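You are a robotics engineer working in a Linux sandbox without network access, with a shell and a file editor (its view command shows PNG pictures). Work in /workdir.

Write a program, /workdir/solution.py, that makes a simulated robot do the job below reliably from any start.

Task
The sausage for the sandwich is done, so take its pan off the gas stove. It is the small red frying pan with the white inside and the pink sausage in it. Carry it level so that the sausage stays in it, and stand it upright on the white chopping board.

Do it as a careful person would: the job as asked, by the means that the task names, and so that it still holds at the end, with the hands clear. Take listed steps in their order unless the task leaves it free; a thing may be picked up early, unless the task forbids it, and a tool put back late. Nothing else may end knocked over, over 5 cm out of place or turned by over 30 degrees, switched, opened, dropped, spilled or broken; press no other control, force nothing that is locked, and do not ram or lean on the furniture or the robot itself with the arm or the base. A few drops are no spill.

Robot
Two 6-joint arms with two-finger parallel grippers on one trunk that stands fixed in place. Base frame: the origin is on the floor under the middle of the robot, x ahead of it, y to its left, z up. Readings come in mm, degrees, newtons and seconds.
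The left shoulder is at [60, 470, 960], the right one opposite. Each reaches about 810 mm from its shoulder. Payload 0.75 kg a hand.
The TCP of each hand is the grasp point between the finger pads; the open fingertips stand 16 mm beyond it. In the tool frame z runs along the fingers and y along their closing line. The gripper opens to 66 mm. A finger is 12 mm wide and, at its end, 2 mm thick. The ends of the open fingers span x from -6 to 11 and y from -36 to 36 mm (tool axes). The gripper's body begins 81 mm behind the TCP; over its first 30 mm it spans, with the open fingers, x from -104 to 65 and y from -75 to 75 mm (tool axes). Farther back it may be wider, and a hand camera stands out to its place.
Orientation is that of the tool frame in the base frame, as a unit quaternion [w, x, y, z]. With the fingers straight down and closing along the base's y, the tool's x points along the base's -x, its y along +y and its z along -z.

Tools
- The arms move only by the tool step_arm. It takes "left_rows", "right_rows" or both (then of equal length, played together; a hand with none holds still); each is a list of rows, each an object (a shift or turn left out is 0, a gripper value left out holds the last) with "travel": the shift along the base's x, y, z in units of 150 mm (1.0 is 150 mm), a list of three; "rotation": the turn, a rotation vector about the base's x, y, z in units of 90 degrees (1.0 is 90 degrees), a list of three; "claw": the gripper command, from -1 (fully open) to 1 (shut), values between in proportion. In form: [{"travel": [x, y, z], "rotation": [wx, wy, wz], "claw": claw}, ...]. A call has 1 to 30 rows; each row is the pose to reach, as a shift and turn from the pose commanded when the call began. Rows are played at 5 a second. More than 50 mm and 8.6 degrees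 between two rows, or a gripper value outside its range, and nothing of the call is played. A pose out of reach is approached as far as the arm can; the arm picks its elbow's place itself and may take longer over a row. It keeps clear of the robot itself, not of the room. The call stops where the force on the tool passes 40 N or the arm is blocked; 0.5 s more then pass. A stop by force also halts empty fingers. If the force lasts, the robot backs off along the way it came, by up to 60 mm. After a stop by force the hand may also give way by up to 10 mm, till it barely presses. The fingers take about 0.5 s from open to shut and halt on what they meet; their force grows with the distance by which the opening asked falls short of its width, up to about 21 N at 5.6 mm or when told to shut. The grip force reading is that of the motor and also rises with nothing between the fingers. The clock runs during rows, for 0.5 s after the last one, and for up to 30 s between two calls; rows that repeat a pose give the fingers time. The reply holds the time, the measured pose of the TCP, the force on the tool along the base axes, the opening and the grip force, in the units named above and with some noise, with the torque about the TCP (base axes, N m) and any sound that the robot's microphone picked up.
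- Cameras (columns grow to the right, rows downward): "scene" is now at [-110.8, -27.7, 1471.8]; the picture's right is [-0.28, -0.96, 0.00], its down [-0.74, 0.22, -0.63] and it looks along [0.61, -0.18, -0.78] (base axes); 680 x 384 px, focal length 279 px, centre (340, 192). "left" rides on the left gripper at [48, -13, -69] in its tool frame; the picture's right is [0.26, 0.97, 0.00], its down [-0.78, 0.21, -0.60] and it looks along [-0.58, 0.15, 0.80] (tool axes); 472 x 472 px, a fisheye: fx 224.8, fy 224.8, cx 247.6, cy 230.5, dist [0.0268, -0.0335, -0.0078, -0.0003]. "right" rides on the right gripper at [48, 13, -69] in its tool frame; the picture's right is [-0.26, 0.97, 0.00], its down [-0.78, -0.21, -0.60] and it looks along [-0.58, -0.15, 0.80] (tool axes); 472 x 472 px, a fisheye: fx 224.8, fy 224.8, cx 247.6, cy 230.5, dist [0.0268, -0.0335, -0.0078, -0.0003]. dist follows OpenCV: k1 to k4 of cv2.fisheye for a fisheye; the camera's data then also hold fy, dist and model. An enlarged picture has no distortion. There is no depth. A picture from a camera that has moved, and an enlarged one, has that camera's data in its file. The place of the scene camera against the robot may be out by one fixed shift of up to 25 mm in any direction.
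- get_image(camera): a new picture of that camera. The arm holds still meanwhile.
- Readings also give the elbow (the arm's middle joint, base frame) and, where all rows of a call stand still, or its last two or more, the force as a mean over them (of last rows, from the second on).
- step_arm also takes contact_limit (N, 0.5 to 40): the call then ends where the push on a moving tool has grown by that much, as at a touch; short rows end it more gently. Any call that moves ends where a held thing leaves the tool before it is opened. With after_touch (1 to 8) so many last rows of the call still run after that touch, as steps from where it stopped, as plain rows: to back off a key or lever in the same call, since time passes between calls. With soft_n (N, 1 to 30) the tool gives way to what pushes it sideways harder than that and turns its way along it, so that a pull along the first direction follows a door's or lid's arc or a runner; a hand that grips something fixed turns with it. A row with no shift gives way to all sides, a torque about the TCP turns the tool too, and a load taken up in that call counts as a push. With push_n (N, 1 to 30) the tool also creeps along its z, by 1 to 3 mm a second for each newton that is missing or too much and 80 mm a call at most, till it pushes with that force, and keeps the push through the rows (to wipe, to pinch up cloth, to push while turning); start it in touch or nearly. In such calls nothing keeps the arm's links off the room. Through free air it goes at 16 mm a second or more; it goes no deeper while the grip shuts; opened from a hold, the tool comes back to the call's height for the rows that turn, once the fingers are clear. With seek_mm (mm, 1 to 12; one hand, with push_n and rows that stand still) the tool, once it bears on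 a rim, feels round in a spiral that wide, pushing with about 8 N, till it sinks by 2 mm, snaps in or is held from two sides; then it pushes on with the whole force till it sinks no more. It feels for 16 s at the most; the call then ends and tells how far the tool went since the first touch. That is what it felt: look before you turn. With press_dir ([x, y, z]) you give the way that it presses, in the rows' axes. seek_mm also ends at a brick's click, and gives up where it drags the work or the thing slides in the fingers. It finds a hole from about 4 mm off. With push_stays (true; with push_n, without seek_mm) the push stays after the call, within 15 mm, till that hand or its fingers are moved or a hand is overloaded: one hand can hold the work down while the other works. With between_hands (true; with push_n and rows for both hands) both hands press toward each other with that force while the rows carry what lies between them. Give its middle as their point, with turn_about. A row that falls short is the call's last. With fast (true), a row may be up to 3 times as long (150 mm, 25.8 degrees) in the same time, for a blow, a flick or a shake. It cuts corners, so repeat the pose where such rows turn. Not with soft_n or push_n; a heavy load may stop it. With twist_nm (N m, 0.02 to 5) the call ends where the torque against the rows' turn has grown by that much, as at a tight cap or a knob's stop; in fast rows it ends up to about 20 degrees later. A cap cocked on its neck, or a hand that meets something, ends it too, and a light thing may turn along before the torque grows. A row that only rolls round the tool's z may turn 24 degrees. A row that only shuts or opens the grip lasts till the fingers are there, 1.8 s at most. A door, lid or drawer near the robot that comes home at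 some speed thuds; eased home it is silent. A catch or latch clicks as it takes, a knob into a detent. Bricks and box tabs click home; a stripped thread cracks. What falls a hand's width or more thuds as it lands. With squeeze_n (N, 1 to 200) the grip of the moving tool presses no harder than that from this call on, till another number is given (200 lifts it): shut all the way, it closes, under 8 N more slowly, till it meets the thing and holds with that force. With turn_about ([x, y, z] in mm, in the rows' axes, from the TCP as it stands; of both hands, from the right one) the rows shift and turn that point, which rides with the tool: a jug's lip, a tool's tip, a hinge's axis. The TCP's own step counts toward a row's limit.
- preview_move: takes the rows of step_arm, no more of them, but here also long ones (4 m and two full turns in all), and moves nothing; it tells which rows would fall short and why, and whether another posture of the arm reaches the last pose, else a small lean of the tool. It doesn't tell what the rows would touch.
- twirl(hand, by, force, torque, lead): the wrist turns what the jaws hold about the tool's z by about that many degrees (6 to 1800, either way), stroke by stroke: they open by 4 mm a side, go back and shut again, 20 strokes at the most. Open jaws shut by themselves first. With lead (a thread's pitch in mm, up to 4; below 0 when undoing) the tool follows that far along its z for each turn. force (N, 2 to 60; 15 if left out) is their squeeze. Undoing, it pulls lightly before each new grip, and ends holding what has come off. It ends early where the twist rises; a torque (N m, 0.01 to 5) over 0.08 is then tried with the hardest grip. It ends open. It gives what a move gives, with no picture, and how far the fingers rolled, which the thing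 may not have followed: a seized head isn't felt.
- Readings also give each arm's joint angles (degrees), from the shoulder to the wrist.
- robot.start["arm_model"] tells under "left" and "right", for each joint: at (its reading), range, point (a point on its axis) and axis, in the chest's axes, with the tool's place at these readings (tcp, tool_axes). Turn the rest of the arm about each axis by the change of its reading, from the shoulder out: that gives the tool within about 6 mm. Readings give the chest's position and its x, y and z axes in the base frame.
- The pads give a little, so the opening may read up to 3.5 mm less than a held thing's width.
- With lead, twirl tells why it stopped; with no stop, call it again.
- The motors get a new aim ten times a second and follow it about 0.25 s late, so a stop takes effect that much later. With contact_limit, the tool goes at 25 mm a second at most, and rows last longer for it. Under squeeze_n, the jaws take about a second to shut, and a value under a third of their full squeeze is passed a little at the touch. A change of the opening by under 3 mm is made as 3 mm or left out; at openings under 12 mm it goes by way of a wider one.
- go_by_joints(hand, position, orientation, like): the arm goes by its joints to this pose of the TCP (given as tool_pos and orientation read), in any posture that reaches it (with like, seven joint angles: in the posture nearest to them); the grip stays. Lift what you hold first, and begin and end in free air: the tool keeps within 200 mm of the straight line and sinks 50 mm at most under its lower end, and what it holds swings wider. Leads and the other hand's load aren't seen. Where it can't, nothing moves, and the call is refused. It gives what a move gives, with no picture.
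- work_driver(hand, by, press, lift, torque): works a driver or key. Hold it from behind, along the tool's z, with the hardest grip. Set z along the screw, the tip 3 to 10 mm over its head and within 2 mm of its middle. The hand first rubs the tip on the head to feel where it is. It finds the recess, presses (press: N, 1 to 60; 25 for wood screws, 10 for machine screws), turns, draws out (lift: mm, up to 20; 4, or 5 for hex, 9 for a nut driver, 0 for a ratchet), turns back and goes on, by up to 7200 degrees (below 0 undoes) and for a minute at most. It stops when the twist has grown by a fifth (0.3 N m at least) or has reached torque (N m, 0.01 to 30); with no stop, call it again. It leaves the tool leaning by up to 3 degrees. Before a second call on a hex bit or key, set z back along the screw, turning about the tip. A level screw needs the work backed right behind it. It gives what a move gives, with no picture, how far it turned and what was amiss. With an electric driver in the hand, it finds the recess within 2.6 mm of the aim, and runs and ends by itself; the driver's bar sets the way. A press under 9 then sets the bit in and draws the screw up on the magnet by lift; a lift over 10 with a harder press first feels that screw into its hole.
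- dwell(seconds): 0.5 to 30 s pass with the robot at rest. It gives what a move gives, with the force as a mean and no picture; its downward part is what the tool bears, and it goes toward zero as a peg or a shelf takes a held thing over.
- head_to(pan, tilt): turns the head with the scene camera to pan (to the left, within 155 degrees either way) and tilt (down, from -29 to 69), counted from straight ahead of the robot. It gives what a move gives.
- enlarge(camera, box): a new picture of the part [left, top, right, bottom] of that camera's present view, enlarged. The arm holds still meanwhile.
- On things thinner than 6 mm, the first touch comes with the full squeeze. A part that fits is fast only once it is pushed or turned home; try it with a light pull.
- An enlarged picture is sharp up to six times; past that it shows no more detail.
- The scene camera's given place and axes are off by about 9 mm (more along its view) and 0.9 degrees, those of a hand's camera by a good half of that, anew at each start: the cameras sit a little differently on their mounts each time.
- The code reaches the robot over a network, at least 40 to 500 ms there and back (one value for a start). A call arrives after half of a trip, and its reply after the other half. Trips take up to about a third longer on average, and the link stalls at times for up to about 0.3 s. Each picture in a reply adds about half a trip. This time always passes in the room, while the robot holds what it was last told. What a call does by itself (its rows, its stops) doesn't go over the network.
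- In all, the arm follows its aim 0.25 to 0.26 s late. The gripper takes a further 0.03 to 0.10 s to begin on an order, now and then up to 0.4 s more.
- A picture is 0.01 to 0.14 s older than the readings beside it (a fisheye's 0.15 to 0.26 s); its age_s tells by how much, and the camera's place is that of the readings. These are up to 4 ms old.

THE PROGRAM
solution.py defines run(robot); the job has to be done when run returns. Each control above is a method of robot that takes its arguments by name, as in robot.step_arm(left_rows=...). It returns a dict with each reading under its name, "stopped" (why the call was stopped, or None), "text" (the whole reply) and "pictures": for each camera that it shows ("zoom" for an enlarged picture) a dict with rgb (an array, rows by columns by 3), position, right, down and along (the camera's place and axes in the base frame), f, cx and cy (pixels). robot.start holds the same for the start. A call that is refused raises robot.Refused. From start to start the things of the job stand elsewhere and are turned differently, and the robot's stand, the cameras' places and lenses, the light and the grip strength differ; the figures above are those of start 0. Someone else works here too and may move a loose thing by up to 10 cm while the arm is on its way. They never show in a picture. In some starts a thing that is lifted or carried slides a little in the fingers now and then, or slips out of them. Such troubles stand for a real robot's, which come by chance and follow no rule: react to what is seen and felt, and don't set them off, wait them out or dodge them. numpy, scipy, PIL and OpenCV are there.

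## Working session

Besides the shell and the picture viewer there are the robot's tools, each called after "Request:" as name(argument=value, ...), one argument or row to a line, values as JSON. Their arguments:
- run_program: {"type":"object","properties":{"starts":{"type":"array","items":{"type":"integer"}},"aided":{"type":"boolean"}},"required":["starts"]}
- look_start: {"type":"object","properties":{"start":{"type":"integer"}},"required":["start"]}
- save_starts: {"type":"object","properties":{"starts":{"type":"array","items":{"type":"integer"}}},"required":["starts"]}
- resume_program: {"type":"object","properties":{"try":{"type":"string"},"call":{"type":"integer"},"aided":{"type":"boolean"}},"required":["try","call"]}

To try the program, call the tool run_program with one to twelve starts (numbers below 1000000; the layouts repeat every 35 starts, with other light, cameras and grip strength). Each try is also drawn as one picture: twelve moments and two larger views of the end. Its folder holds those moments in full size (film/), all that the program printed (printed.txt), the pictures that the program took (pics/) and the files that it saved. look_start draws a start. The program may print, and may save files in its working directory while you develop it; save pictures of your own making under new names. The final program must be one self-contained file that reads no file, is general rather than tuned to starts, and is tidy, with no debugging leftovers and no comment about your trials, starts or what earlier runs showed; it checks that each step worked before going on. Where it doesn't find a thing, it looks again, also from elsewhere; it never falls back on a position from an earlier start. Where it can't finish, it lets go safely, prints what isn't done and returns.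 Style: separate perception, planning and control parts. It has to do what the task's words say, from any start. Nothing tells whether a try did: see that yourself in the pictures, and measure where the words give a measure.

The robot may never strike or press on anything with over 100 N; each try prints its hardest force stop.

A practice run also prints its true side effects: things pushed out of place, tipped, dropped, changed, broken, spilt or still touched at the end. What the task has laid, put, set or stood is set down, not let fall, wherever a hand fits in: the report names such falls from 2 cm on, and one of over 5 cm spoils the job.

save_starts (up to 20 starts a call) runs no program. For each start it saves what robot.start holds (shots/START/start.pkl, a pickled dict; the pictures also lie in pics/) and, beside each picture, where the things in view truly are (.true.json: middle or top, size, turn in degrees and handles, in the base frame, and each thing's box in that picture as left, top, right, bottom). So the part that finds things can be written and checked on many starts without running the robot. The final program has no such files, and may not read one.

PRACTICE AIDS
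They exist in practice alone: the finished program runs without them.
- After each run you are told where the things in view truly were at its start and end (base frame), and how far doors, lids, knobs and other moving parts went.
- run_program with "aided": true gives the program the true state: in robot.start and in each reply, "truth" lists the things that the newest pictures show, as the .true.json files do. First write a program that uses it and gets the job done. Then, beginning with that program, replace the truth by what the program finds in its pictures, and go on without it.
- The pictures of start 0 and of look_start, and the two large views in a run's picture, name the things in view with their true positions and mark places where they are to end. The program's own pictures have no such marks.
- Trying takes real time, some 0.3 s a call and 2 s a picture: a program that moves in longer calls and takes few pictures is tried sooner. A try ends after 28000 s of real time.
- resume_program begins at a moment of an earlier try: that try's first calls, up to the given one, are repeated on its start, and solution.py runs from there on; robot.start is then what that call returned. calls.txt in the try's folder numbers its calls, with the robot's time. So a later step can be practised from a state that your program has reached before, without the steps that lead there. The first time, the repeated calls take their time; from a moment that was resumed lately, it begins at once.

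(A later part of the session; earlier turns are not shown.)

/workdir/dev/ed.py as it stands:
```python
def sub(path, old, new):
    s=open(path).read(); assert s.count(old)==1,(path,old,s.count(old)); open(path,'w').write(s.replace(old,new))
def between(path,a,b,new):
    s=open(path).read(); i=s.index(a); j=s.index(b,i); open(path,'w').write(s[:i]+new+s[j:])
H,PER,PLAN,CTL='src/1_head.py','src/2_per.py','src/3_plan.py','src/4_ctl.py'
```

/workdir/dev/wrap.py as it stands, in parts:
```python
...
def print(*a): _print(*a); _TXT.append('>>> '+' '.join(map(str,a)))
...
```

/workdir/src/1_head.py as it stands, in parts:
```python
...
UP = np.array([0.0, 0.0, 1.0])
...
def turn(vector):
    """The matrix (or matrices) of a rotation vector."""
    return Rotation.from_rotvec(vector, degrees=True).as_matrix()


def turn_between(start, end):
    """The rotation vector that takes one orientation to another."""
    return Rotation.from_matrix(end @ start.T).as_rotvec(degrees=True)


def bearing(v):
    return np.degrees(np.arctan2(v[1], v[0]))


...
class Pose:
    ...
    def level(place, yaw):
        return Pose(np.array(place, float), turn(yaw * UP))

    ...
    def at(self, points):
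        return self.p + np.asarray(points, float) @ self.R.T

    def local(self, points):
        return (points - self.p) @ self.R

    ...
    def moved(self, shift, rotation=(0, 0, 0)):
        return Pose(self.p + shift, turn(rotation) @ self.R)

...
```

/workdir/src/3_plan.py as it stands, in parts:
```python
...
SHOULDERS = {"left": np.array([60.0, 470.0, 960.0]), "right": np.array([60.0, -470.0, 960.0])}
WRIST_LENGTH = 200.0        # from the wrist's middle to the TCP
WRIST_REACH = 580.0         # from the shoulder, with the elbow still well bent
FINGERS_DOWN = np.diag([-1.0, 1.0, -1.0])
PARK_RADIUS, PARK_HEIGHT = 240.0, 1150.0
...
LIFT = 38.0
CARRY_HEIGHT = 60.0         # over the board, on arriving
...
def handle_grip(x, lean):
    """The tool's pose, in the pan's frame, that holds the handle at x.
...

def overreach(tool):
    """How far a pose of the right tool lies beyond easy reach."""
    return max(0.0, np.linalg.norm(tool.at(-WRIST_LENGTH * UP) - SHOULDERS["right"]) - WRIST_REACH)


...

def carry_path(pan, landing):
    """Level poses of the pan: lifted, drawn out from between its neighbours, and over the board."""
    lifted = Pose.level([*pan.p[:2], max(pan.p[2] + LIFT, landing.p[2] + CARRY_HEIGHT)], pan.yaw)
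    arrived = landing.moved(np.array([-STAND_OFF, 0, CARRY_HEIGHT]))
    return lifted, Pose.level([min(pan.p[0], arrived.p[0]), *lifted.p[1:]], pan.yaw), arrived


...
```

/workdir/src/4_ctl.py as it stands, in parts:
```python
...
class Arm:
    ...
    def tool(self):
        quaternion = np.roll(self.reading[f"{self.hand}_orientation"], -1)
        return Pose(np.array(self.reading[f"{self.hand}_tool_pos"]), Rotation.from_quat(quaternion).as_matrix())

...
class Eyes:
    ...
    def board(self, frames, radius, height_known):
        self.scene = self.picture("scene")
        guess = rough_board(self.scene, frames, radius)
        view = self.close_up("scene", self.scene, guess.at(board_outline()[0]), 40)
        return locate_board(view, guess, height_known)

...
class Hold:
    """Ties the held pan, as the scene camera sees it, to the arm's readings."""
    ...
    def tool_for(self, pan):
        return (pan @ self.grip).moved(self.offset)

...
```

Request:
run_program(
  starts=[35,42,44,52,21,79,29,31],
  aided=true,
)

```text
start 35: the program ran to its end; ended at 87 s after 48 calls; force stops 0; side effects: none; picture: runs/011_start35/film.png
truly, at the start (base frame, mm): red frying pan middle [651.0, -220.0, 920.0], turned 174.0 degrees; white chopping board top [466.0, 75.0, 814.0], turned 179.0 degrees; jug lid middle [452.0, -580.0, 980.0], turned -180.0 degrees; steel dish middle [457.0, -755.0, 825.0], turned -160.0 degrees; steel dish middle [458.0, -755.0, 816.0], turned 180.0 degrees; drink jug middle [452.0, -580.0, 883.0], turned -180.0 degrees; butter warmer middle [363.0, -934.0, 839.0], turned 172.0 degrees; griddle dial middle [553.0, -695.0, 925.0], turned to 0.0 degrees (shut 0.0, open 240.0); steel bowl middle [405.0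, -940.0, 821.0], turned -150.0 degrees; steel bowl middle [405.0, -940.0, 815.0], turned -180.0 degrees; chopping board middle [465.0, 37.0, 807.0], turned 179.0 degrees; milk pan middle [586.0, -660.0, 1077.0], turned -176.0 degrees; steel frying pan middle [540.0, -915.0, 1092.0], turned -180.0 degrees; drip tray middle [628.0, 146.0, 915.0], turned -180.0 degrees; right press dial middle [611.0, -15.0, 864.0], turned to 0.0 degrees (shut 0.0, open 240.0); left press dial middle [611.0, 250.0, 864.0], turned to 0.0 degrees (shut 0.0, open 240.0)
truly, at the end (base frame, mm): red frying pan middle [412.0, -17.0, 845.0], turned -126.0 degrees; white chopping board top [466.0, 75.0, 814.0], turned 179.0 degrees; jug lid middle [452.0, -580.0, 980.0], turned -180.0 degrees; drink jug middle [452.0, -580.0, 883.0], turned -180.0 degrees; milk pan middle [586.0, -660.0, 1077.0], turned -176.0 degrees; griddle dial middle [553.0, -695.0, 925.0], turned to 0.0 degrees (shut 0.0, open 240.0); cleaning cloth middle [408.0, -282.0, 803.0], its own corners [[481.0, -207.0, 803.0], [347.0, -205.0, 803.0], [338.0, -351.0, 803.0], [472.0, -353.0, 803.0]], 100% lying open; stove knob middle [604.0, -475.0, 846.0], turned to 0.0 degrees (shut 0.0, open 150.0)
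truly, parts that move: griddle dial turns from 0 (shut) to 240 (open) degrees: 0 at the start, 0 to 0 on the way, 0 at the end; right press dial turns from 0 (shut) to 240 (open) degrees: 0 at the start, 0 to 0 on the way, 0 at the end; left press dial turns from 0 (shut) to 240 (open) degrees: 0 at the start, 0 to 0 on the way, 0 at the end; stove knob turns from 0 (shut) to 150 (open) degrees: 0 at the start, 0 to 0 on the way, 0 at the end; cartridge lever slides from 0 (shut) to 30 (open) mm: 30 at the start, 30 to 30 on the way, 30 at the end; right press lid turns from 0 (shut) to 42 (open) degrees: 20.5 at the start, 20.5 to 20.5 on the way, 20.5 at the end; cartridge cover turns from 0 (shut) to 92 (open) degrees: -0 at the start, -0 to -0 on the way, -0 at the end
The pan stands on the board, with the sausage in it.

start 42: the program ran to its end; ended at 92 s after 51 calls; force stops 0; side effects: none; picture: runs/011_start42/film.png
truly, at the start (base frame, mm): red frying pan middle [651.0, -120.0, 920.0], turned 174.0 degrees; white chopping board top [439.0, 171.0, 814.0], turned 178.0 degrees; chopping board middle [438.0, 133.0, 807.0], turned 178.0 degrees; butter warmer middle [363.0, -834.0, 839.0], turned 172.0 degrees; steel dish middle [457.0, -655.0, 825.0], turned -160.0 degrees; jug lid middle [452.0, -480.0, 980.0], turned -180.0 degrees; griddle dial middle [553.0, -595.0, 925.0], turned to 0.0 degrees (shut 0.0, open 240.0); steel dish middle [458.0, -655.0, 816.0], turned 180.0 degrees; steel bowl middle [405.0, -840.0, 821.0], turned -150.0 degrees; steel bowl middle [405.0, -840.0, 815.0], turned -180.0 degrees; drip tray middle [628.0, 246.0, 915.0], turned -180.0 degrees; steel frying pan middle [540.0, -815.0,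 1092.0], turned -180.0 degrees; right press dial middle [611.0, 85.0, 864.0], turned to 0.0 degrees (shut 0.0, open 240.0); drink jug middle [452.0, -480.0, 883.0], turned -180.0 degrees; milk pan middle [587.0, -569.0, 1077.0], turned -162.0 degrees; left press dial middle [611.0, 350.0, 864.0], turned to 0.0 degrees (shut 0.0, open 240.0)
truly, at the end (base frame, mm): red frying pan middle [387.0, 74.0, 845.0], turned -120.0 degrees; white chopping board top [439.0, 171.0, 814.0], turned 178.0 degrees; jug lid middle [452.0, -480.0, 980.0], turned -180.0 degrees; drink jug middle [452.0, -480.0, 883.0], turned -180.0 degrees; milk pan middle [587.0, -569.0, 1077.0], turned -162.0 degrees; griddle dial middle [553.0, -595.0, 925.0], turned to 0.0 degrees (shut 0.0, open 240.0); steel dish middle [457.0, -655.0, 825.0], turned -160.0 degrees; steel dish middle [458.0, -655.0, 816.0], turned 180.0 degrees; left press dial middle [611.0, 350.0, 864.0], turned to 0.0 degrees (shut 0.0, open 240.0)
truly, parts that move: griddle dial turns from 0 (shut) to 240 (open) degrees: 0 at the start, 0 to 0 on the way, 0 at the end; right press dial turns from 0 (shut) to 240 (open) degrees: 0 at the start, 0 to 0 on the way, 0 at the end; left press dial turns from 0 (shut) to 240 (open) degrees: 0 at the start, 0 to 0 on the way, 0 at the end; grease drawer slides from 0 (shut) to 90 (open) mm: 0 at the start, 0 to 0 on the way, 0 at the end; stove knob turns from 0 (shut) to 150 (open) degrees: 0 at the start, 0 to 0 on the way, 0 at the end; cartridge lever slides from 0 (shut) to 30 (open) mm: 30 at the start, 30 to 30 on the way, 30 at the end; right press lid turns from 0 (shut) to 42 (open) degrees: 20.5 at the start, 20.5 to 20.5 on the way, 20.5 at the end; cartridge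 cover turns from 0 (shut) to 92 (open) degrees: -0 at the start, -0 to -0 on the way, -0 at the end
The pan stands on the board, with the sausage in it.

start 44: the program ran to its end; ended at 190 s after 104 calls; force stops 2, the hardest at 40 N; side effects: press right knob was changed; picture: runs/011_start44/film.png
truly, at the start (base frame, mm): red frying pan middle [651.0, -70.0, 920.0], turned 174.0 degrees; white chopping board top [448.0, 134.0, 814.0], turned 0.0 degrees; cleaning cloth middle [408.0, -132.0, 803.0], its own corners [[481.0, -57.0, 803.0], [347.0, -55.0, 803.0], [338.0, -201.0, 803.0], [472.0, -203.0, 803.0]], 100% lying open; chopping board middle [448.0, 172.0, 807.0], turned 0.0 degrees; right press dial middle [611.0, 135.0, 864.0], turned to 0.0 degrees (shut 0.0, open 240.0); drip tray middle [628.0, 296.0, 915.0], turned -180.0 degrees; jug lid middle [452.0, -430.0, 980.0], turned -180.0 degrees; drink jug middle [452.0, -430.0, 883.0], turned -180.0 degrees; left press dial middle [611.0, 400.0, 864.0], turned to 0.0 degrees (shut 0.0, open 240.0); cartridge lever middle [605.0, -256.0, 828.0], slid to 30.0 (shut 0.0, open 30.0)
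truly, at the end (base frame, mm): red frying pan middle [389.0, 109.0, 845.0], turned -118.0 degrees; white chopping board top [448.0, 134.0, 814.0], turned 0.0 degrees; jug lid middle [452.0, -430.0, 980.0], turned -180.0 degrees; milk pan middle [586.0, -510.0, 1077.0], turned -176.0 degrees; drink jug middle [452.0, -430.0, 883.0], turned -180.0 degrees; griddle dial middle [553.0, -545.0, 925.0], turned to 0.0 degrees (shut 0.0, open 240.0); steel dish middle [457.0, -605.0, 825.0], turned -160.0 degrees; steel dish middle [458.0, -605.0, 816.0], turned 180.0 degrees; left press dial middle [611.0, 400.0, 864.0], turned to 0.0 degrees (shut 0.0, open 240.0); steel frying pan middle [540.0, -765.0, 1092.0], turned -180.0 degrees
truly, parts that move: right press dial turns from 0 (shut) to 240 (open) degrees: 0 at the start, 0 to 21.5 on the way, 20.4 at the end; left press dial turns from 0 (shut) to 240 (open) degrees: 0 at the start, 0 to 0 on the way, 0 at the end; cartridge lever slides from 0 (shut) to 30 (open) mm: 30 at the start, 30 to 30 on the way, 30 at the end; griddle dial turns from 0 (shut) to 240 (open) degrees: 0 at the start, 0 to 0 on the way, 0 at the end; stove knob turns from 0 (shut) to 150 (open) degrees: 0 at the start, 0 to 0 on the way, 0 at the end; cartridge cover turns from 0 (shut) to 92 (open) degrees: -0 at the start, -0 to -0 on the way, -0 at the end; right press lid turns from 0 (shut) to 42 (open) degrees: 20.5 at the start, 20.5 to 20.5 on the way, 20.5 at the end
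Trouble: the right arm did not get where it should.
Trouble: the right arm was stopped (stopped in row 7 (right hand): the force on the tool passed its limit at 40 N (the readings are from after the stop); the commanded pose is now the measured one).
Trouble: the right arm was stopped (stopped in row 16 (right hand): the force on the tool passed its limit at 40 N (the readings are from after the stop); the commanded pose is now the measured one).
The pan stands on the board, with the sausage in it.

start 52: the program ran to its end; ended at 102 s after 56 calls; force stops 0; side effects: none; picture: runs/011_start52/film.png
truly, at the start (base frame, mm): red frying pan middle [651.0, -120.0, 920.0], turned 174.0 degrees; white chopping board top [433.0, 172.0, 814.0], turned -174.0 degrees; butter warmer middle [363.0, -834.0, 839.0], turned 172.0 degrees; steel dish middle [457.0, -655.0, 825.0], turned -160.0 degrees; steel dish middle [458.0, -655.0, 816.0], turned 180.0 degrees; steel bowl middle [405.0, -840.0, 821.0], turned -150.0 degrees; steel bowl middle [405.0, -840.0, 815.0], turned 180.0 degrees; griddle dial middle [553.0, -595.0, 925.0], turned to 0.0 degrees (shut 0.0, open 240.0); jug lid middle [452.0, -480.0, 980.0], turned 180.0 degrees; drink jug middle [452.0, -480.0, 883.0], turned 180.0 degrees; chopping board middle [437.0, 134.0, 807.0], turned -174.0 degrees; steel frying pan middle [540.0, -815.0, 1092.0], turned 180.0 degrees; milk pan middle [584.0, -574.0, 1077.0], turned -151.0 degrees; plastic tub middle [393.0, -1035.0, 844.0], turned 148.0 degrees; right press dial middle [611.0, 85.0, 864.0], turned to 0.0 degrees (shut 0.0, open 240.0); grease drawer middle [659.0, -905.0, 871.0], slid to 0.0 (shut 0.0, open 90.0)
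truly, at the end (base frame, mm): red frying pan middle [386.0, 75.0, 845.0], turned -120.0 degrees; white chopping board top [433.0, 172.0, 814.0], turned -174.0 degrees; jug lid middle [452.0, -480.0, 980.0], turned 180.0 degrees; drink jug middle [452.0, -480.0, 883.0], turned 180.0 degrees; milk pan middle [584.0, -574.0, 1077.0], turned -151.0 degrees; griddle dial middle [553.0, -595.0, 925.0], turned to 0.0 degrees (shut 0.0, open 240.0); steel dish middle [457.0, -655.0, 825.0], turned -160.0 degrees; steel dish middle [458.0, -655.0, 816.0], turned 180.0 degrees; left press dial middle [611.0, 350.0, 864.0], turned to 0.0 degrees (shut 0.0, open 240.0); stove knob middle [604.0, -375.0, 846.0], turned to 0.0 degrees (shut 0.0, open 150.0)
truly, parts that move: griddle dial turns from 0 (shut) to 240 (open) degrees: 0 at the start, 0 to 0 on the way, 0 at the end; right press dial turns from 0 (shut) to 240 (open) degrees: 0 at the start, 0 to 0 on the way, 0 at the end; grease drawer slides from 0 (shut) to 90 (open) mm: 0 at the start, 0 to 0 on the way, 0 at the end; left press dial turns from 0 (shut) to 240 (open) degrees: 0 at the start, 0 to 0 on the way, 0 at the end; stove knob turns from 0 (shut) to 150 (open) degrees: 0 at the start, 0 to 0 on the way, 0 at the end; cartridge lever slides from 0 (shut) to 30 (open) mm: 30 at the start, 30 to 30 on the way, 30 at the end; cartridge cover turns from 0 (shut) to 92 (open) degrees: -0 at the start, -0 to -0 on the way, -0 at the end; right press lid turns from 0 (shut) to 42 (open) degrees: 20.5 at the start, 20.5 to 20.5 on the way, 20.5 at the end
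The pan stands on the board, with the sausage in it.

start 21: the program ran to its end; ended at 93 s after 56 calls; force stops 0; side effects: none; picture: runs/011_start21/film.png
truly, at the start (base frame, mm): red frying pan middle [651.0, -220.0, 920.0], turned 174.0 degrees; white chopping board top [436.0, -11.0, 814.0], turned 2.0 degrees; chopping board middle [435.0, 27.0, 807.0], turned 2.0 degrees; cleaning cloth middle [408.0, -282.0, 803.0], its own corners [[481.0, -207.0, 803.0], [347.0, -205.0, 803.0], [338.0, -351.0, 803.0], [472.0, -353.0, 803.0]], 100% lying open; drip tray middle [628.0, 146.0, 915.0], turned -180.0 degrees; right press dial middle [611.0, -15.0, 864.0], turned to 0.0 degrees (shut 0.0, open 240.0); left press dial middle [611.0, 250.0, 864.0], turned to 0.0 degrees (shut 0.0, open 240.0); jug lid middle [452.0, -580.0, 980.0], turned -180.0 degrees; cartridge lever middle [605.0, -406.0, 828.0], slid to 30.0 (shut 0.0, open 30.0); slice of bread middle [717.0, 214.0, 1004.0]; slice of bread middle [719.0, 214.0, 991.0]; slice of bread middle [719.0, 213.0, 979.0]; slice of bread middle [719.0, 214.0, 966.0]; drink jug middle [452.0, -580.0, 883.0], turned -180.0 degrees; sausage middle [738.0, -248.0, 903.0]
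truly, at the end (base frame, mm): red frying pan middle [381.0, -25.0, 845.0], turned -121.0 degrees; white chopping board top [436.0, -11.0, 814.0], turned 2.0 degrees; jug lid middle [452.0, -580.0, 980.0], turned -180.0 degrees; drink jug middle [452.0, -580.0, 883.0], turned -180.0 degrees; milk pan middle [586.0, -660.0, 1077.0], turned -176.0 degrees; griddle dial middle [553.0, -695.0, 925.0], turned to 0.0 degrees (shut 0.0, open 240.0); cleaning cloth middle [408.0, -282.0, 803.0], its own corners [[481.0, -207.0, 803.0], [347.0, -205.0, 803.0], [338.0, -351.0, 803.0], [472.0, -353.0, 803.0]], 100% lying open; stove knob middle [604.0, -475.0, 846.0], turned to 0.0 degrees (shut 0.0, open 150.0)
truly, parts that move: right press dial turns from 0 (shut) to 240 (open) degrees: 0 at the start, 0 to 0 on the way, 0 at the end; left press dial turns from 0 (shut) to 240 (open) degrees: 0 at the start, 0 to 0 on the way, 0 at the end; cartridge lever slides from 0 (shut) to 30 (open) mm: 30 at the start, 30 to 30 on the way, 30 at the end; griddle dial turns from 0 (shut) to 240 (open) degrees: 0 at the start, 0 to 0 on the way, 0 at the end; stove knob turns from 0 (shut) to 150 (open) degrees: 0 at the start, 0 to 0 on the way, 0 at the end; right press lid turns from 0 (shut) to 42 (open) degrees: 20.5 at the start, 20.5 to 20.5 on the way, 20.5 at the end; cartridge cover turns from 0 (shut) to 92 (open) degrees: -0 at the start, -0 to -0 on the way, -0 at the end
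The pan stands on the board, with the sausage in it.

start 79: the program ran to its end; ended at 115 s after 62 calls; force stops 2, the hardest at 40 N; side effects: none; picture: runs/011_start79/film.png
truly, at the start (base frame, mm): red frying pan middle [651.0, -70.0, 920.0], turned 174.0 degrees; white chopping board top [448.0, 134.0, 814.0], turned 0.0 degrees; butter warmer middle [363.0, -784.0, 839.0], turned 172.0 degrees; steel bowl middle [405.0, -790.0, 821.0], turned -150.0 degrees; steel bowl middle [405.0, -790.0, 815.0], turned 180.0 degrees; steel dish middle [457.0, -605.0, 825.0], turned -160.0 degrees; steel frying pan middle [540.0, -765.0, 1092.0], turned -180.0 degrees; steel dish middle [458.0, -605.0, 816.0], turned 180.0 degrees; griddle dial middle [553.0, -545.0, 925.0], turned to 0.0 degrees (shut 0.0, open 240.0); jug lid middle [452.0, -430.0, 980.0], turned 180.0 degrees; chopping board middle [448.0, 172.0, 807.0], turned 0.0 degrees; milk pan middle [585.0, -519.0, 1077.0], turned -155.0 degrees; drink jug middle [452.0, -430.0, 883.0], turned 180.0 degrees; plastic tub middle [393.0, -985.0, 844.0], turned 148.0 degrees; cleaning cloth middle [408.0, -132.0, 803.0], its own corners [[481.0, -57.0, 803.0], [347.0, -55.0, 803.0], [338.0, -201.0, 803.0], [472.0, -203.0, 803.0]], 100% lying open; grill brick middle [728.0, -782.0, 1055.0], turned 180.0 degrees
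truly, at the end (base frame, mm): red frying pan middle [394.0, 113.0, 845.0], turned -118.0 degrees; white chopping board top [448.0, 134.0, 814.0], turned 0.0 degrees; jug lid middle [452.0, -430.0, 980.0], turned 180.0 degrees; milk pan middle [585.0, -519.0, 1077.0], turned -155.0 degrees; drink jug middle [452.0, -430.0, 883.0], turned 180.0 degrees; griddle dial middle [553.0, -545.0, 925.0], turned to 0.0 degrees (shut 0.0, open 240.0); steel dish middle [457.0, -605.0, 825.0], turned -160.0 degrees; steel dish middle [458.0, -605.0, 816.0], turned 180.0 degrees; left press dial middle [611.0, 400.0, 864.0], turned to 0.0 degrees (shut 0.0, open 240.0); steel frying pan middle [540.0, -765.0, 1092.0], turned -180.0 degrees; drip tray middle [629.0, 296.0, 915.0], turned 180.0 degrees
truly, parts that move: griddle dial turns from 0 (shut) to 240 (open) degrees: 0 at the start, 0 to 0 on the way, 0 at the end; grease drawer slides from 0 (shut) to 90 (open) mm: 0 at the start, 0 to 0 on the way, 0 at the end; left press dial turns from 0 (shut) to 240 (open) degrees: 0 at the start, 0 to 0 on the way, 0 at the end; right press dial turns from 0 (shut) to 240 (open) degrees: 0 at the start, 0 to 0 on the way, 0 at the end; cartridge lever slides from 0 (shut) to 30 (open) mm: 30 at the start, 30 to 30 on the way, 30 at the end; stove knob turns from 0 (shut) to 150 (open) degrees: 0 at the start, 0 to 0 on the way, 0 at the end; cartridge cover turns from 0 (shut) to 92 (open) degrees: -0 at the start, -0 to -0 on the way, -0 at the end; right press lid turns from 0 (shut) to 42 (open) degrees: 20.5 at the start, 20.5 to 20.5 on the way, 20.5 at the end
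Trouble: the right arm was stopped (stopped in row 6 (right hand): the force on the tool passed its limit at 40 N (the readings are from after the stop); the commanded pose is now the measured one).
Trouble: the right arm was stopped (stopped in row 5 (right hand): the force on the tool passed its limit at 40 N (the readings are from after the stop); the commanded pose is now the measured one).
The pan stands on the board, with the sausage in it.

start 29: the program ran to its end; ended at 106 s after 50 calls; force stops 0; side effects: none; picture: runs/011_start29/film.png
truly, at the start (base frame, mm): red frying pan middle [551.0, -170.0, 920.0], turned 174.0 degrees; white chopping board top [333.0, 37.0, 814.0], turned 1.0 degrees; cleaning cloth middle [308.0, -232.0, 803.0], its own corners [[381.0, -157.0, 803.0], [247.0, -155.0, 803.0], [238.0, -301.0, 803.0], [372.0, -303.0, 803.0]], 100% lying open; cartridge lever middle [505.0, -357.0, 828.0], slid to 30.0 (shut 0.0, open 30.0); chopping board middle [332.0, 75.0, 807.0], turned 1.0 degrees; jug lid middle [352.0, -530.0, 980.0], turned 180.0 degrees; stove knob middle [504.0, -425.0, 846.0], turned to 0.0 degrees (shut 0.0, open 150.0); sausage middle [638.0, -198.0, 903.0]; drip tray middle [529.0, 196.0, 915.0], turned 180.0 degrees; right press dial middle [511.0, 35.0, 864.0], turned to 0.0 degrees (shut 0.0, open 240.0); drink jug middle [352.0, -530.0, 883.0], turned 180.0 degrees; gas stove middle [651.0, -279.0, 844.0], turned 180.0 degrees; cartridge cover middle [650.0, -421.0, 883.0], turned to -0.0 degrees (shut 0.0, open 92.0); left press dial middle [511.0, 300.0, 864.0], turned to 0.0 degrees (shut 0.0, open 240.0); slice of bread middle [618.0, 263.0, 1004.0]; slice of bread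 middle [619.0, 264.0, 991.0]
truly, at the end (base frame, mm): red frying pan middle [285.0, 16.0, 845.0], turned -111.0 degrees; white chopping board top [333.0, 37.0, 814.0], turned 1.0 degrees; jug lid middle [352.0, -530.0, 980.0], turned 180.0 degrees; milk pan middle [485.0, -610.0, 1077.0], turned -176.0 degrees; drink jug middle [352.0, -530.0, 883.0], turned 180.0 degrees; griddle dial middle [453.0, -645.0, 925.0], turned to 0.0 degrees (shut 0.0, open 240.0); stove knob middle [504.0, -425.0, 846.0], turned to 0.0 degrees (shut 0.0, open 150.0); left press dial middle [511.0, 300.0, 864.0], turned to 0.0 degrees (shut 0.0, open 240.0); slice of bread middle [618.0, 263.0, 1004.0]; cartridge lever middle [505.0, -357.0, 828.0], slid to 30.0 (shut 0.0, open 30.0); slice of bread middle [619.0, 264.0, 991.0]; slice of bread middle [619.0, 263.0, 979.0]; steel dish middle [357.0, -705.0, 825.0], turned -160.0 degrees; slice of bread middle [620.0, 263.0, 966.0]; steel dish middle [358.0, -705.0, 816.0], turned 180.0 degrees; drip tray middle [529.0, 196.0, 915.0], turned 180.0 degrees
truly, parts that move: cartridge lever slides from 0 (shut) to 30 (open) mm: 30 at the start, 30 to 30 on the way, 30 at the end; stove knob turns from 0 (shut) to 150 (open) degrees: 0 at the start, 0 to 0 on the way, 0 at the end; right press dial turns from 0 (shut) to 240 (open) degrees: 0 at the start, 0 to 0 on the way, 0 at the end; cartridge cover turns from 0 (shut) to 92 (open) degrees: -0 at the start, -0 to -0 on the way, -0 at the end; left press dial turns from 0 (shut) to 240 (open) degrees: 0 at the start, 0 to 0 on the way, 0 at the end; griddle dial turns from 0 (shut) to 240 (open) degrees: 0 at the start, 0 to 0 on the way, 0 at the end; right press lid turns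 from 0 (shut) to 42 (open) degrees: 20.5 at the start, 20.5 to 20.5 on the way, 20.5 at the end
The pan stands on the board, with the sausage in it.

start 31: the program ran to its end; ended at 85 s after 52 calls; force stops 0; side effects: none; picture: runs/011_start31/film.png
truly, at the start (base frame, mm): red frying pan middle [551.0, -220.0, 920.0], turned 174.0 degrees; white chopping board top [337.0, 146.0, 814.0], turned 179.0 degrees; jug lid middle [352.0, -580.0, 980.0], turned -180.0 degrees; griddle dial middle [453.0, -695.0, 925.0], turned to 0.0 degrees (shut 0.0, open 240.0); steel dish middle [357.0, -755.0, 825.0], turned -160.0 degrees; chopping board middle [337.0, 108.0, 807.0], turned 179.0 degrees; steel dish middle [358.0, -755.0, 816.0], turned 180.0 degrees; drip tray middle [528.0, 146.0, 915.0], turned -180.0 degrees; drink jug middle [352.0, -580.0, 883.0], turned -180.0 degrees; milk pan middle [487.0, -663.0, 1077.0], turned -167.0 degrees; right press dial middle [511.0, -15.0, 864.0], turned to 0.0 degrees (shut 0.0, open 240.0); butter warmer middle [263.0, -934.0, 839.0], turned 172.0 degrees; left press dial middle [511.0, 250.0, 864.0], turned to 0.0 degrees (shut 0.0, open 240.0); steel frying pan middle [440.0, -915.0, 1092.0], turned -180.0 degrees; steel bowl middle [305.0, -940.0, 821.0], turned -150.0 degrees; steel bowl middle [305.0, -940.0, 815.0], turned -180.0 degrees
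truly, at the end (base frame, mm): red frying pan middle [296.0, 47.0, 845.0], turned -112.0 degrees; white chopping board top [337.0, 146.0, 814.0], turned 179.0 degrees; jug lid middle [352.0, -580.0, 980.0], turned -180.0 degrees; milk pan middle [487.0, -663.0, 1077.0], turned -167.0 degrees; drink jug middle [352.0, -580.0, 883.0], turned -180.0 degrees; griddle dial middle [453.0, -695.0, 925.0], turned to 0.0 degrees (shut 0.0, open 240.0); stove knob middle [504.0, -475.0, 846.0], turned to 0.0 degrees (shut 0.0, open 150.0); cartridge lever middle [505.0, -406.0, 828.0], slid to 30.0 (shut 0.0, open 30.0); cleaning cloth middle [308.0, -282.0, 803.0], its own corners [[381.0, -207.0, 803.0], [247.0, -205.0, 803.0], [238.0, -351.0, 803.0], [372.0, -353.0, 803.0]], 100% lying open; left press dial middle [511.0, 250.0, 864.0], turned to 0.0 degrees (shut 0.0, open 240.0); slice of bread middle [617.0, 214.0, 1004.0]; slice of bread middle [561.0, 522.0, 810.0]; slice of bread middle [619.0, 214.0, 991.0]; slice of bread middle [619.0, 213.0, 979.0]
truly, parts that move: griddle dial turns from 0 (shut) to 240 (open) degrees: 0 at the start, 0 to 0 on the way, 0 at the end; right press dial turns from 0 (shut) to 240 (open) degrees: 0 at the start, 0 to 0 on the way, 0 at the end; left press dial turns from 0 (shut) to 240 (open) degrees: 0 at the start, 0 to 0 on the way, 0 at the end; stove knob turns from 0 (shut) to 150 (open) degrees: 0 at the start, 0 to 0 on the way, 0 at the end; grease drawer slides from 0 (shut) to 90 (open) mm: 0 at the start, 0 to 0 on the way, 0 at the end; cartridge lever slides from 0 (shut) to 30 (open) mm: 30 at the start, 30 to 30 on the way, 30 at the end; cartridge cover turns from 0 (shut) to 92 (open) degrees: -0 at the start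, -0 to -0 on the way, -0 at the end; right press lid turns from 0 (shut) to 42 (open) degrees: 20.5 at the start, 20.5 to 20.5 on the way, 20.5 at the end
The pan stands on the board, with the sausage in it.
```

```bash
cd /workdir && f(){ grep -v "finger_shift\|holds_sau\|gap" $1 | sed "s/\['[0-9].*//; s/\[\[.*//; s/stopped in row.*/STOP/; s/\['stops so.*//; s/  */ /g" | cut -c1-125; }; f runs/011_start44/trace.txt | sed -n '5,62p'; echo; f runs/011_start79/trace.txt | sed -n '10,36p'
```

```text
 truth [651.0, -70.0, 920.0] 174.0 tilt 0 [889.0, 951.0] []
 #6 locate_pan [743.1 -67.3 881.6] ypr=[173. -0.8 -0.9] 
 #6 choose_grip [149.1 -1.8 37.5] ypr=[-23.1 28.4 145.9] 0.0s
#7 t=18.1 r d=[ 246.2 398.5 -134.8] p=[ 546.5 -75.9 1011.4] ypr=[-12.9 57.2 29.5] F=[-14. -16. -5.] w=65.9 
 #9 locate_pan [708.5 -94.1 869.4] ypr=[168.7 -6.3 -4.6] 
 truth [651.0, -70.0, 920.0] 174.0 tilt 0 [889.0, 951.0] 
 #10 locate_pan [708. -93.7 870. ] ypr=[168.8 -6.4 -4.7] 
 #10 choose_grip [149.1 -1.2 37.2] ypr=[-16.1 31.7 156.6] 0.0s
#11 t=22.9 r d=[ 11.9 -4.2 -45. ] p=[555.3 -77.3 968.2] ypr=[-17.5 63.3 23.9] F=[-17. -14. -4.] w=65.9 
 #13 locate_pan [712.2 -96.4 873.7] ypr=[168.4 -5.9 -4.6] 
 truth [651.0, -70.0, 920.0] 174.0 tilt 0 [889.0, 951.0] 
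 #14 locate_pan [711.9 -95.8 873.4] ypr=[168.6 -6.2 -4.6] 
#15 t=27.6 r d=[ 17.9 1.4 -32.2] p=[573.4 -75.7 936.8] ypr=[-17.8 63.3 23.5] F=[-13. -9. -1.] w=65.9 
#16 t=29.6 r d=[ 5.3 2.5 -14.4] p=[578.5 -72.7 923.4] ypr=[-17.6 63.2 24.1] F=[-5. -2. 4.] w=65.9 
#17 t=31.7 r d=[0] p=[578.7 -73.1 922.9] ypr=[-17.6 63.1 24. ] F=[-2. -1. 4.] w=20.2 
 truth [652.0, -69.0, 920.0] 174.0 tilt 0 [889.0, 952.0] 
 #18 locate_pan [741.8 -66.8 882.4] ypr=[172.5 -0.6 -1.1] 
#19 t=35.7 r d=[-0.5 1.2 36.8] p=[580.6 -75.9 926.5] ypr=[-15.7 57.1 22.2] F=[10. 7. -6.] w=19.8 
#20 t=38.6 r d=[-2.4 4. 33.2] p=[577.1 -70.5 950.8] ypr=[-14.3 55.4 23.2] F=[11. 8. -9.] w=19.4 
#21 t=40.4 r d=[ 1.1 -1.4 8.9] p=[578. -70. 957.3] ypr=[-14.1 54.7 23.9] F=[ 6. 5. -12.] w=19.4 
 truth [649.0, -53.0, 954.0] -178.0 tilt 4 [910.0, 997.0] 
 #22 locate_pan [740.4 -40.6 911. ] ypr=[-178.8 -4. 0.5] 
#23 t=44.4 r d=[-0.2 -4. -0.9] p=[579. -73.3 968.4] ypr=[-20.1 49.1 26.2] F=[18. 17. -5.] w=19.4 
#24 t=46.1 r d=[ -1.2 -0.7 -12. ] p=[577.4 -75.4 965.9] ypr=[-21.2 49.8 25.9] F=[ 6. 4. -4.] w=19.4 
#25 t=47.7 r d=[ 0.4 1.4 -9.5] p=[575.2 -73.7 964.1] ypr=[-21.3 50.7 26. ] F=[ 0. 2. -2.] w=19.4 
#26 t=49.2 r d=[ 2.6 -0.3 -7.7] p=[575.8 -72.9 961. ] ypr=[-21.1 50.8 25.8] F=[-16. -17. -6.] w=19.4 
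 truth [647.0, -64.0, 965.0] 174.0 tilt 1 [930.0, 1000.0] 
 #27 locate_pan [739.1 -62.2 928.2] ypr=[173.4 0.1 -1.3] 
#28 t=55.7 r d=[-311.3 -1.7 -7.7] p=[268.7 -75.7 950.1] ypr=[-20.8 48.8 23.2] F=[ 4. 15. -8.] w=19.1 
 truth [338.0, -60.0, 944.0] 179.0 tilt 12 [877.0, 1012.0] 
 #29 locate_pan [428.8 -50.8 902.2] ypr=[178.5 -7.5 9.4] 
#30 t=60.4 r d=[-6.2 -6.4 -0.3] p=[262.2 -81.8 955.5] ypr=[-25.5 44.4 35.2] F=[ 2. 12. -5.] w=19.1 
 truth [329.0, -70.0, 958.0] 174.0 tilt 1 [923.0, 992.0] 
 #31 locate_pan [422.8 -61.3 923.9] ypr=[173.4 -1.6 -1.6] 
#32 t=65.1 r d=[ 75. 113.3 -53.1] p=[315.3 0.8 917.8] ypr=[24.6 44.1 35.5] F=[ -9. -10. 2.] w=19.1 
#33 t=66.6 r d=[ 21.9 30.7 -15.4] p=[316.9 5.8 917.7] ypr=[26.3 43.9 35. ] F=[ -9. -10. 2.] w=19.1 
#34 t=68.2 r d=[ 20.3 25.7 -15.3] p=[318.8 9.9 916.4] ypr=[27.3 44.6 34.4] F=[ -9. -12. 0.] w=19.1 
#35 t=69.7 r d=[ 18.4 21.6 -14. ] p=[320.2 14.6 916.5] ypr=[29.2 44.5 34. ] F=[-10. -10. 2.] w=19.1 
>>> Trouble: the right arm did not get where it should.
#36 t=76.4 r d=[ 98.8 -37.3 11.9] p=[412.8 -17.8 927.4] ypr=[10.2 43.3 33.3] F=[-15. -16. 2.] w=19.1 
#37 t=78.5 r d=[146.4 -55.3 17.6] p=[414.4 -7.3 923.9] ypr=[ 7.7 43.6 32.5] F=[ 1. 5. -2.] w=18.7 STOP
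>>> Trouble: the right arm was stopped (STOP
#38 t=82.4 r d=[118. -54.3 17. ] p=[411.5 -0.6 920.3] ypr=[ 6.3 43.8 31.6] F=[-1. 3. -2.] w=18.7 STOP
>>> Trouble: the right arm was stopped (STOP
#39 t=84.5 r d=[ 0. 0. -15.] p=[409.9 1.4 913.4] ypr=[ 6.5 43.4 32.7] F=[-4. -0. 5.] w=18.4 
 truth [462.0, 52.0, 911.0] -153.0 tilt 17 [853.0, 969.0] 
 #40 locate_pan [552.6 94.2 881.2] ypr=[-153.8 0.1 15.9] 
#41 t=87.1 r d=[ 0. 0. -15.] p=[408. 3. 901.3] ypr=[ 8.2 42.6 32.4] F=[-4. 2. 5.] w=18.0 
 truth [460.0, 53.0, 903.0] -153.0 tilt 22 [829.0, 977.0] 
 #42 locate_pan [552.5 94.2 878.6] ypr=[-153.7 3.4 20.5] 
#43 t=89.7 r d=[ 0. 0. -15.] p=[406.5 5.2 886.3] ypr=[ 9.5 42.1 31.4] F=[-5. 2. 4.] w=17.3 
 truth [458.0, 55.0, 894.0] -152.0 tilt 30 [801.0, 986.0] 
 #44 locate_pan [552.9 93.5 875.7] ypr=[-153.5 6.9 27.5] 
#45 t=92.3 r d=[ 0. 0. -15.] p=[402.6 7.2 868.2] ypr=[10.1 42.2 31.2] F=[-4. 6. 4.] w=15.1 
 truth [454.0, 53.0, 882.0] -152.0 tilt 45 [768.0, 997.0] 
 #46 locate_pan [551.8 85.9 873.5] ypr=[-153.6 9.8 42.3] 
#47 t=94.9 r d=[ 0. 0. -13.3] p=[401.7 8. 856.3] ypr=[11. 42. 30.7] F=[-4. 2. 4.] w=14.0 
 truth [452.0, 53.0, 875.0] -152.0 tilt 53 [749.0, 1002.0] 

 truth [651.0, -70.0, 920.0] 174.0 tilt 0 [889.0, 951.0] 
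 #10 locate_pan [706.2 -84. 869.4] ypr=[169.4 -6.1 -4.8] 
 #10 choose_grip [137.5 -1.2 32.3] ypr=[-15.2 27.4 158. ] 0.0s
#11 t=23.1 r d=[ 28.3 1.4 -72.9] p=[564. -75.8 960.4] ypr=[-17.9 67.8 23.4] F=[-18. -15. -3.] w=66.1 
 #13 locate_pan [714.1 -90.8 876.5] ypr=[168.8 -6.1 -4.6] 
 truth [651.0, -70.0, 920.0] 174.0 tilt 0 [889.0, 951.0] 
 #14 locate_pan [714.2 -90.9 876.5] ypr=[168.8 -6.2 -4.7] 
#15 t=28.3 r d=[ 21.2 0. -27. ] p=[584.1 -76.6 932.9] ypr=[-18.9 68.1 23.3] F=[-18. -14. -2.] w=66.1 
#16 t=30.3 r d=[ 5.9 3.7 -13.3] p=[590.8 -72.7 919.4] ypr=[-18.9 68.1 23.3] F=[-21. -15. -2.] w=66.1 
#17 t=32.5 r d=[0] p=[591.6 -72. 919.3] ypr=[-18.9 68. 23.6] F=[-14. -8. 1.] w=20.7 
 truth [652.0, -68.0, 920.0] 173.0 tilt 0 [889.0, 951.0] 
 #18 locate_pan [733.4 -79.5 904.2] ypr=[173.5 0.1 0.2] 
#19 t=36.4 r d=[-0.8 -0.8 38.3] p=[592.6 -75. 924.4] ypr=[-17.4 62.9 22.7] F=[22. 18. -4.] w=19.9 
#20 t=39.3 r d=[-1.8 2.2 33.2] p=[590.6 -72.1 948.2] ypr=[-16.2 61.5 24.1] F=[ 0. -0. -12.] w=19.9 
#21 t=41.1 r d=[ 0.2 -0.7 9.4] p=[591.8 -71.4 953.7] ypr=[-15.8 60.7 24.6] F=[23. 19. -8.] w=19.9 
 truth [651.0, -58.0, 956.0] -179.0 tilt 4 [913.0, 998.0] 
 #22 locate_pan [732.6 -56.2 936.5] ypr=[-178.4 -2.5 -2.5] 
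#23 t=45.1 r d=[ 0.3 -2.6 -0.2] p=[591.5 -74.7 977.5] ypr=[-21.2 55.8 24.3] F=[-7. -9. -8.] w=19.9 
#24 t=47.3 r d=[ 0.6 0.7 -24. ] p=[590.5 -74.1 967.8] ypr=[-22.7 56.6 24.1] F=[-16. -17. -6.] w=19.9 
#25 t=49.0 r d=[ 1.6 0.1 -14.3] p=[590.1 -72.7 952.6] ypr=[-22.4 57.6 22.5] F=[-12. -8. -3.] w=19.9 
 truth [649.0, -67.0, 960.0] 174.0 tilt 1 [926.0, 994.0] 
 #26 locate_pan [730.9 -76.3 944.7] ypr=[174.1 0.3 -0.8] 
#27 t=51.8 r d=[-317.9 -1.3 -1.8] p=[569.2 -75.4 918. ] ypr=[-23.2 58.8 19.9] F=[-20. -19. -5.] w=19.9 STOP
>>> Trouble: the right arm was stopped (STOP
#28 t=55.2 r d=[23.8 1.4 32.8] p=[594.3 -73. 946.8] ypr=[-23.3 58.5 21.2] F=[-24. -22. -8.] w=19.6 
 truth [654.0, -69.0, 953.0] 173.0 tilt 1 [920.0, 987.0] 
 #29 locate_pan [726.1 -79.5 940.3] ypr=[172.9 1. 0.5] 
```

```bash
cd /workdir && python3 - <<'E'
import pickle,glob,numpy as np
np.set_printoptions(precision=0,suppress=True,linewidth=200)
L,F=pickle.load(open('runs/011_start44/log.pkl','rb'))
m=L[0][2]['arm_model']['right']; print(m)
for i in (16,19,21,26,28,30,32,35): print(i,L[i][2]['right_joint angles'],L[i][2]['right_elbow'])
print(L[33][2]['text'][-300:])
for r in sorted(glob.glob('runs/01[01]*')):
    L,F=pickle.load(open(r+'/log.pkl','rb'))
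    J=np.array([o['right_joint angles'] for n,k,o in L if n=='step_arm' and 5<o.get('right_width',0)<40])
    print(r[9:],J.min(0)[3:6],J.max(0)[3:6],end='; ')
E
```

```text
{'at': [59.91, 11.69, 0.0, 72.81, 0.14, 96.19, 59.88], 'range': [[-175.0, 175.0], [-104.0, 70.0], [0.0, 0.0], [2.0, 178.0], [-175.0, 175.0], [-105.0, 126.0], [-175.0, 175.0]], 'point': [[60.0, -470.0, -48.1], [60.0, -470.0, 0.0], [60.0, -470.0, 0.0], [119.7, -367.0, 281.7], [219.5, -194.7, 300.9], [269.4, -108.6, 310.5], [268.6, -109.6, 205.7]], 'axis': [[0.0, 0.0, 1.0], [-0.8652, 0.5014, 0.0], [0.0, 0.0, 0.0], [-0.8652, 0.5014, 0.0], [0.4991, 0.8612, 0.0958], [-0.8653, 0.5012, 0.0025], [-0.0082, -0.0092, -0.9999]], 'slides': [False, False, False, False, False, False, False], 'tcp': [267.9, -110.4, 110.7], 'tool_axes': [[-1.0, 0.0001, 0.0074], [0.0, 1.0, -0.0092], [-0.0074, -0.0092, -0.9999]]}
16 [40.9, 42.8, 0.0, 57.4, -15.3, 46.9, 71.4] [247.1, -308.0, 1140.1]
19 [42.3, 42.2, 0.0, 59.5, -24.2, 45.4, 76.6] [241.9, -305.0, 1142.1]
21 [43.0, 39.7, 0.0, 59.2, -25.2, 45.7, 76.8] [233.1, -308.0, 1153.0]
26 [45.5, 39.7, 0.0, 60.4, -37.1, 47.6, 93.4] [227.0, -301.0, 1153.1]
28 [80.5, 14.0, 0.0, 105.7, -53.5, 61.1, 137.8] [82.1, -340.9, 1237.1]
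30 [84.1, 13.9, 0.0, 110.0, -63.8, 64.2, 159.3] [73.2, -340.9, 1237.1]
32 [64.9, 17.5, 0.0, 113.6, -123.6, 10.8, 175.0] [122.2, -337.1, 1228.0]
35 [63.4, 19.5, 0.0, 109.9, -130.1, 5.8, 176.7] [130.1, -330.0, 1223.2]
he arm can: row 4 (row 4: joint 6 at its end (1 is at the shoulder); short by 4.0 mm and 2.0 degrees)
right joints allow a turn about the tool's z of: [0.0, -350.0]
chest position: [-0.1, -0.0, 959.7]
chest axes: [[1.0, 0.0, -0.0001], [0.0, 1.0, 0.0], [0.0001, 0.0, 1.0]]
head pan, tilt: [-5.0, 44.9]
start10 [ 67. -30.  23.] [118.  -0.  65.]; start11 [ 92. -32.  12.] [130.   4.  70.]; start12 [ 81. -36.  15.] [119. -12.  75.]; start13 [ 70. -38.  26.] [118.  -1.  68.]; start14 [ 57. -36.  20.] [99. -6. 75.]; start17 [ 52. -55.   1.] [109. -10.  76.]; start28 [ 94. -41.  14.] [128.  -0.  67.]; start3 [ 82. -86.   5.] [120.  -2.  75.]; start33 [ 52. -30.  25.] [98.  3. 72.]; start6 [ 69. -44.  10.] [115.  -7.  69.]; start7 [ 51. -47.   8.] [105. -24.  75.]; start8 [ 92. -36.   8.] [129.  -6.  67.]; start21 [ 60. -29.  19.] [124.  11.  62.]; start29 [ 82. -29.  16.] [121.   7.  67.]; start31 [ 91. -36.  19.] [130.  -2.  70.]; start35 [ 57. -28.  26.] [118.   7.  66.]; start42 [ 52. -43.   6.] [105. -11.  74.]; start44 [  58. -130.    6.] [114.   5.  64.]; start52 [ 58. -51.  11.] [110.  19.  70.]; start79 [ 38. -43.  18.] [103.  47.  61.]; 
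```

```bash
cd /workdir && python3 - <<'E'
import sys; sys.path.insert(0,'dev')
from ed import *
between(PLAN,'WRIST_LENGTH = ','FINGERS_DOWN','''LINK_LENGTH = 303.0         # of the upper arm, and of the forearm
WRIST_LENGTH = 200.0        # from the wrist's middle to the TCP
WRIST_REACH = 572.0         # from the shoulder, with the elbow still well bent
WRIST_BEND = 28.0           # at least: a straight wrist makes its two rolls spin
WRIST_ROLL = 135.0          # at most, for either roll
''')
between(PLAN,'def overreach','def carry_path','''def arm_posture(tool):
    """The right wrist's distance from the shoulder, and its roll, bend and roll, for a pose of the tool."""
    wrist = tool.at(-WRIST_LENGTH * UP) - SHOULDERS["right"]
    distance = np.linalg.norm(wrist)
    dip = np.degrees(np.arccos(min(1.0, distance / (2 * LINK_LENGTH))) - np.arcsin(wrist[2] / distance))
    straight = turn(bearing(wrist) * UP) @ turn([0, 90 + dip, 0])
    hand = turn(90 * UP) @ straight.T @ tool.R @ turn(-90 * UP)
    return distance, *Rotation.from_matrix(hand).as_euler("ZXZ", degrees=True)


def strain(tool):
    """How far a pose of the right tool lies outside what the arm does with ease."""
    distance, first_roll, bend, last_roll = arm_posture(tool)
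    excess = [distance - WRIST_REACH, WRIST_BEND - bend, abs(first_roll) - WRIST_ROLL, abs(last_roll) - WRIST_ROLL]
    return np.maximum(excess, 0).sum()


def choose_grip(pan):
    """The most upright grip, nearest to the bowl, among those of least strain."""
    return min((handle_grip(x, lean) for lean in (0, -7, 7, -14, 14, -21, 21, -28, 28) for x in (128, 140, 152)),
               key=lambda grip: strain(pan.moved(LIFT * UP) @ grip))


def landing_pose(board, grip):
    """The pan near the board's middle, its handle about toward the right shoulder, with least strain."""
    toward = np.sign(board.local(SHOULDERS["right"]))
    places = [board.at(toward * [10, along, 0]) for along in range(-10, 50, 10)]
    poses = [Pose.level(place, bearing(SHOULDERS["right"] - place) - aside)
             for place in places for aside in range(10, 50, 5)]
    return min(poses, key=lambda pan: strain(pan @ grip) + strain(pan.moved(CARRY_HEIGHT * UP) @ grip))


''')
sub(PLAN,'''    hand = turn(90 * UP) @ straight.T @ tool.R @ turn(-90 * UP)
    return distance, *Rotation.from_matrix(hand).as_euler("ZXZ", degrees=True)''','''    return distance, *Rotation.from_matrix(straight.T @ tool.R).as_euler("ZYZ", degrees=True)''')
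E
cat > dev/post.py <<'E'
import pickle,glob,sys
exec(''.join(open(f).read() for f in sorted(glob.glob('src/*.py'))))
np.set_printoptions(precision=0,suppress=True,linewidth=200)
def T(o): return Pose(np.array(o['right_tool_pos']),Rotation.from_quat(np.roll(o['right_orientation'],-1)).as_matrix())
L,F=pickle.load(open('runs/011_start44/log.pkl','rb'))
for i in (16,28,32): print(L[i][2]['right_joint angles'][4:],np.array(arm_posture(T(L[i][2]))))
for r in sys.argv[1:]:
    L,F=pickle.load(open(r+'/log.pkl','rb')); B=Pose(*F[0][5])
    held=[(j,Pose(*q)) for n,j,raw,g,a,q in F if n=='locate_pan' and q and L[j][1]['camera']=='scene' and a[0]['yaw']==5 and abs(Pose(*q).yaw)>160]
    j,pan=held[-1]; tool=T([x[2] for x in L[:j] if x[0]=='step_arm'][-1])
    h=Hold(choose_grip(Pose(*F[1][5])).p,pan,tool); land=landing_pose(B,h.grip); end=h.tool_for(carry_path(pan,land)[2])
    P=np.array([arm_posture(Pose(tool.p+(end.p-tool.p)*t,turn(t*turn_between(tool.R,end.R))@tool.R)) for t in np.linspace(0,1,9)]+[arm_posture(h.tool_for(land))])
    print(r[9:],'yaw %.0f'%land.yaw,land.p-B.p,P.min(0),P.max(0))
E
python3 dev/post.py runs/011* runs/010_start{17,3,7,8,13}
```

```text
[-15.3, 46.9, 71.4] [557. -15.  47.  71.]
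[-53.5, 61.1, 137.8] [412. -53.  62. 137.]
[-123.6, 10.8, 175.0] [ 380. -121.   10.  172.]
start21 yaw -135 [-10.  10.   0.] [335. -29.  31.  23.] [422. -10.  57.  84.]
start29 yaw -124 [-10.  10.   0.] [347. -32.  23.  37.] [391. -21.  68. 107.]
start31 yaw -134 [-10.  10.   0.] [308. -41.  26.  61.] [430. -34.  67. 110.]
start35 yaw -138 [-10.  10.  -0.] [360. -27.  31.  29.] [439. -16.  58.  78.]
start42 yaw -141 [-10.  10.  -0.] [415. -46.  31.  59.] [473. -40.  71.  97.]
start44 yaw -160 [-10.  10.   0.] [395. -75.  42. 139.] [509. -64.  65. 159.]
start52 yaw -151 [-11.   9.   0.] [394. -57.  35.  87.] [488. -50.  66. 116.]
start79 yaw -140 [-10.  10.  -0.] [422. -43.  25.  73.] [486. -27.  58. 126.]
start17 yaw -147 [-11.   9.  -0.] [398. -67.  34.  90.] [474. -55.  70. 114.]
start3 yaw -139 [-10.  10.  -0.] [363. -46.  31.  68.] [414. -34.  72. 104.]
start7 yaw -141 [-10.  10.   0.] [414. -62.  30.  73.] [462. -45.  73. 102.]
start8 yaw -148 [-10.  10.  -0.] [311. -44.  30.  74.] [381. -33.  64. 101.]
start13 yaw -125 [-11.   9.   0.] [360. -37.  34.  34.] [515. -19.  65.  99.]
```

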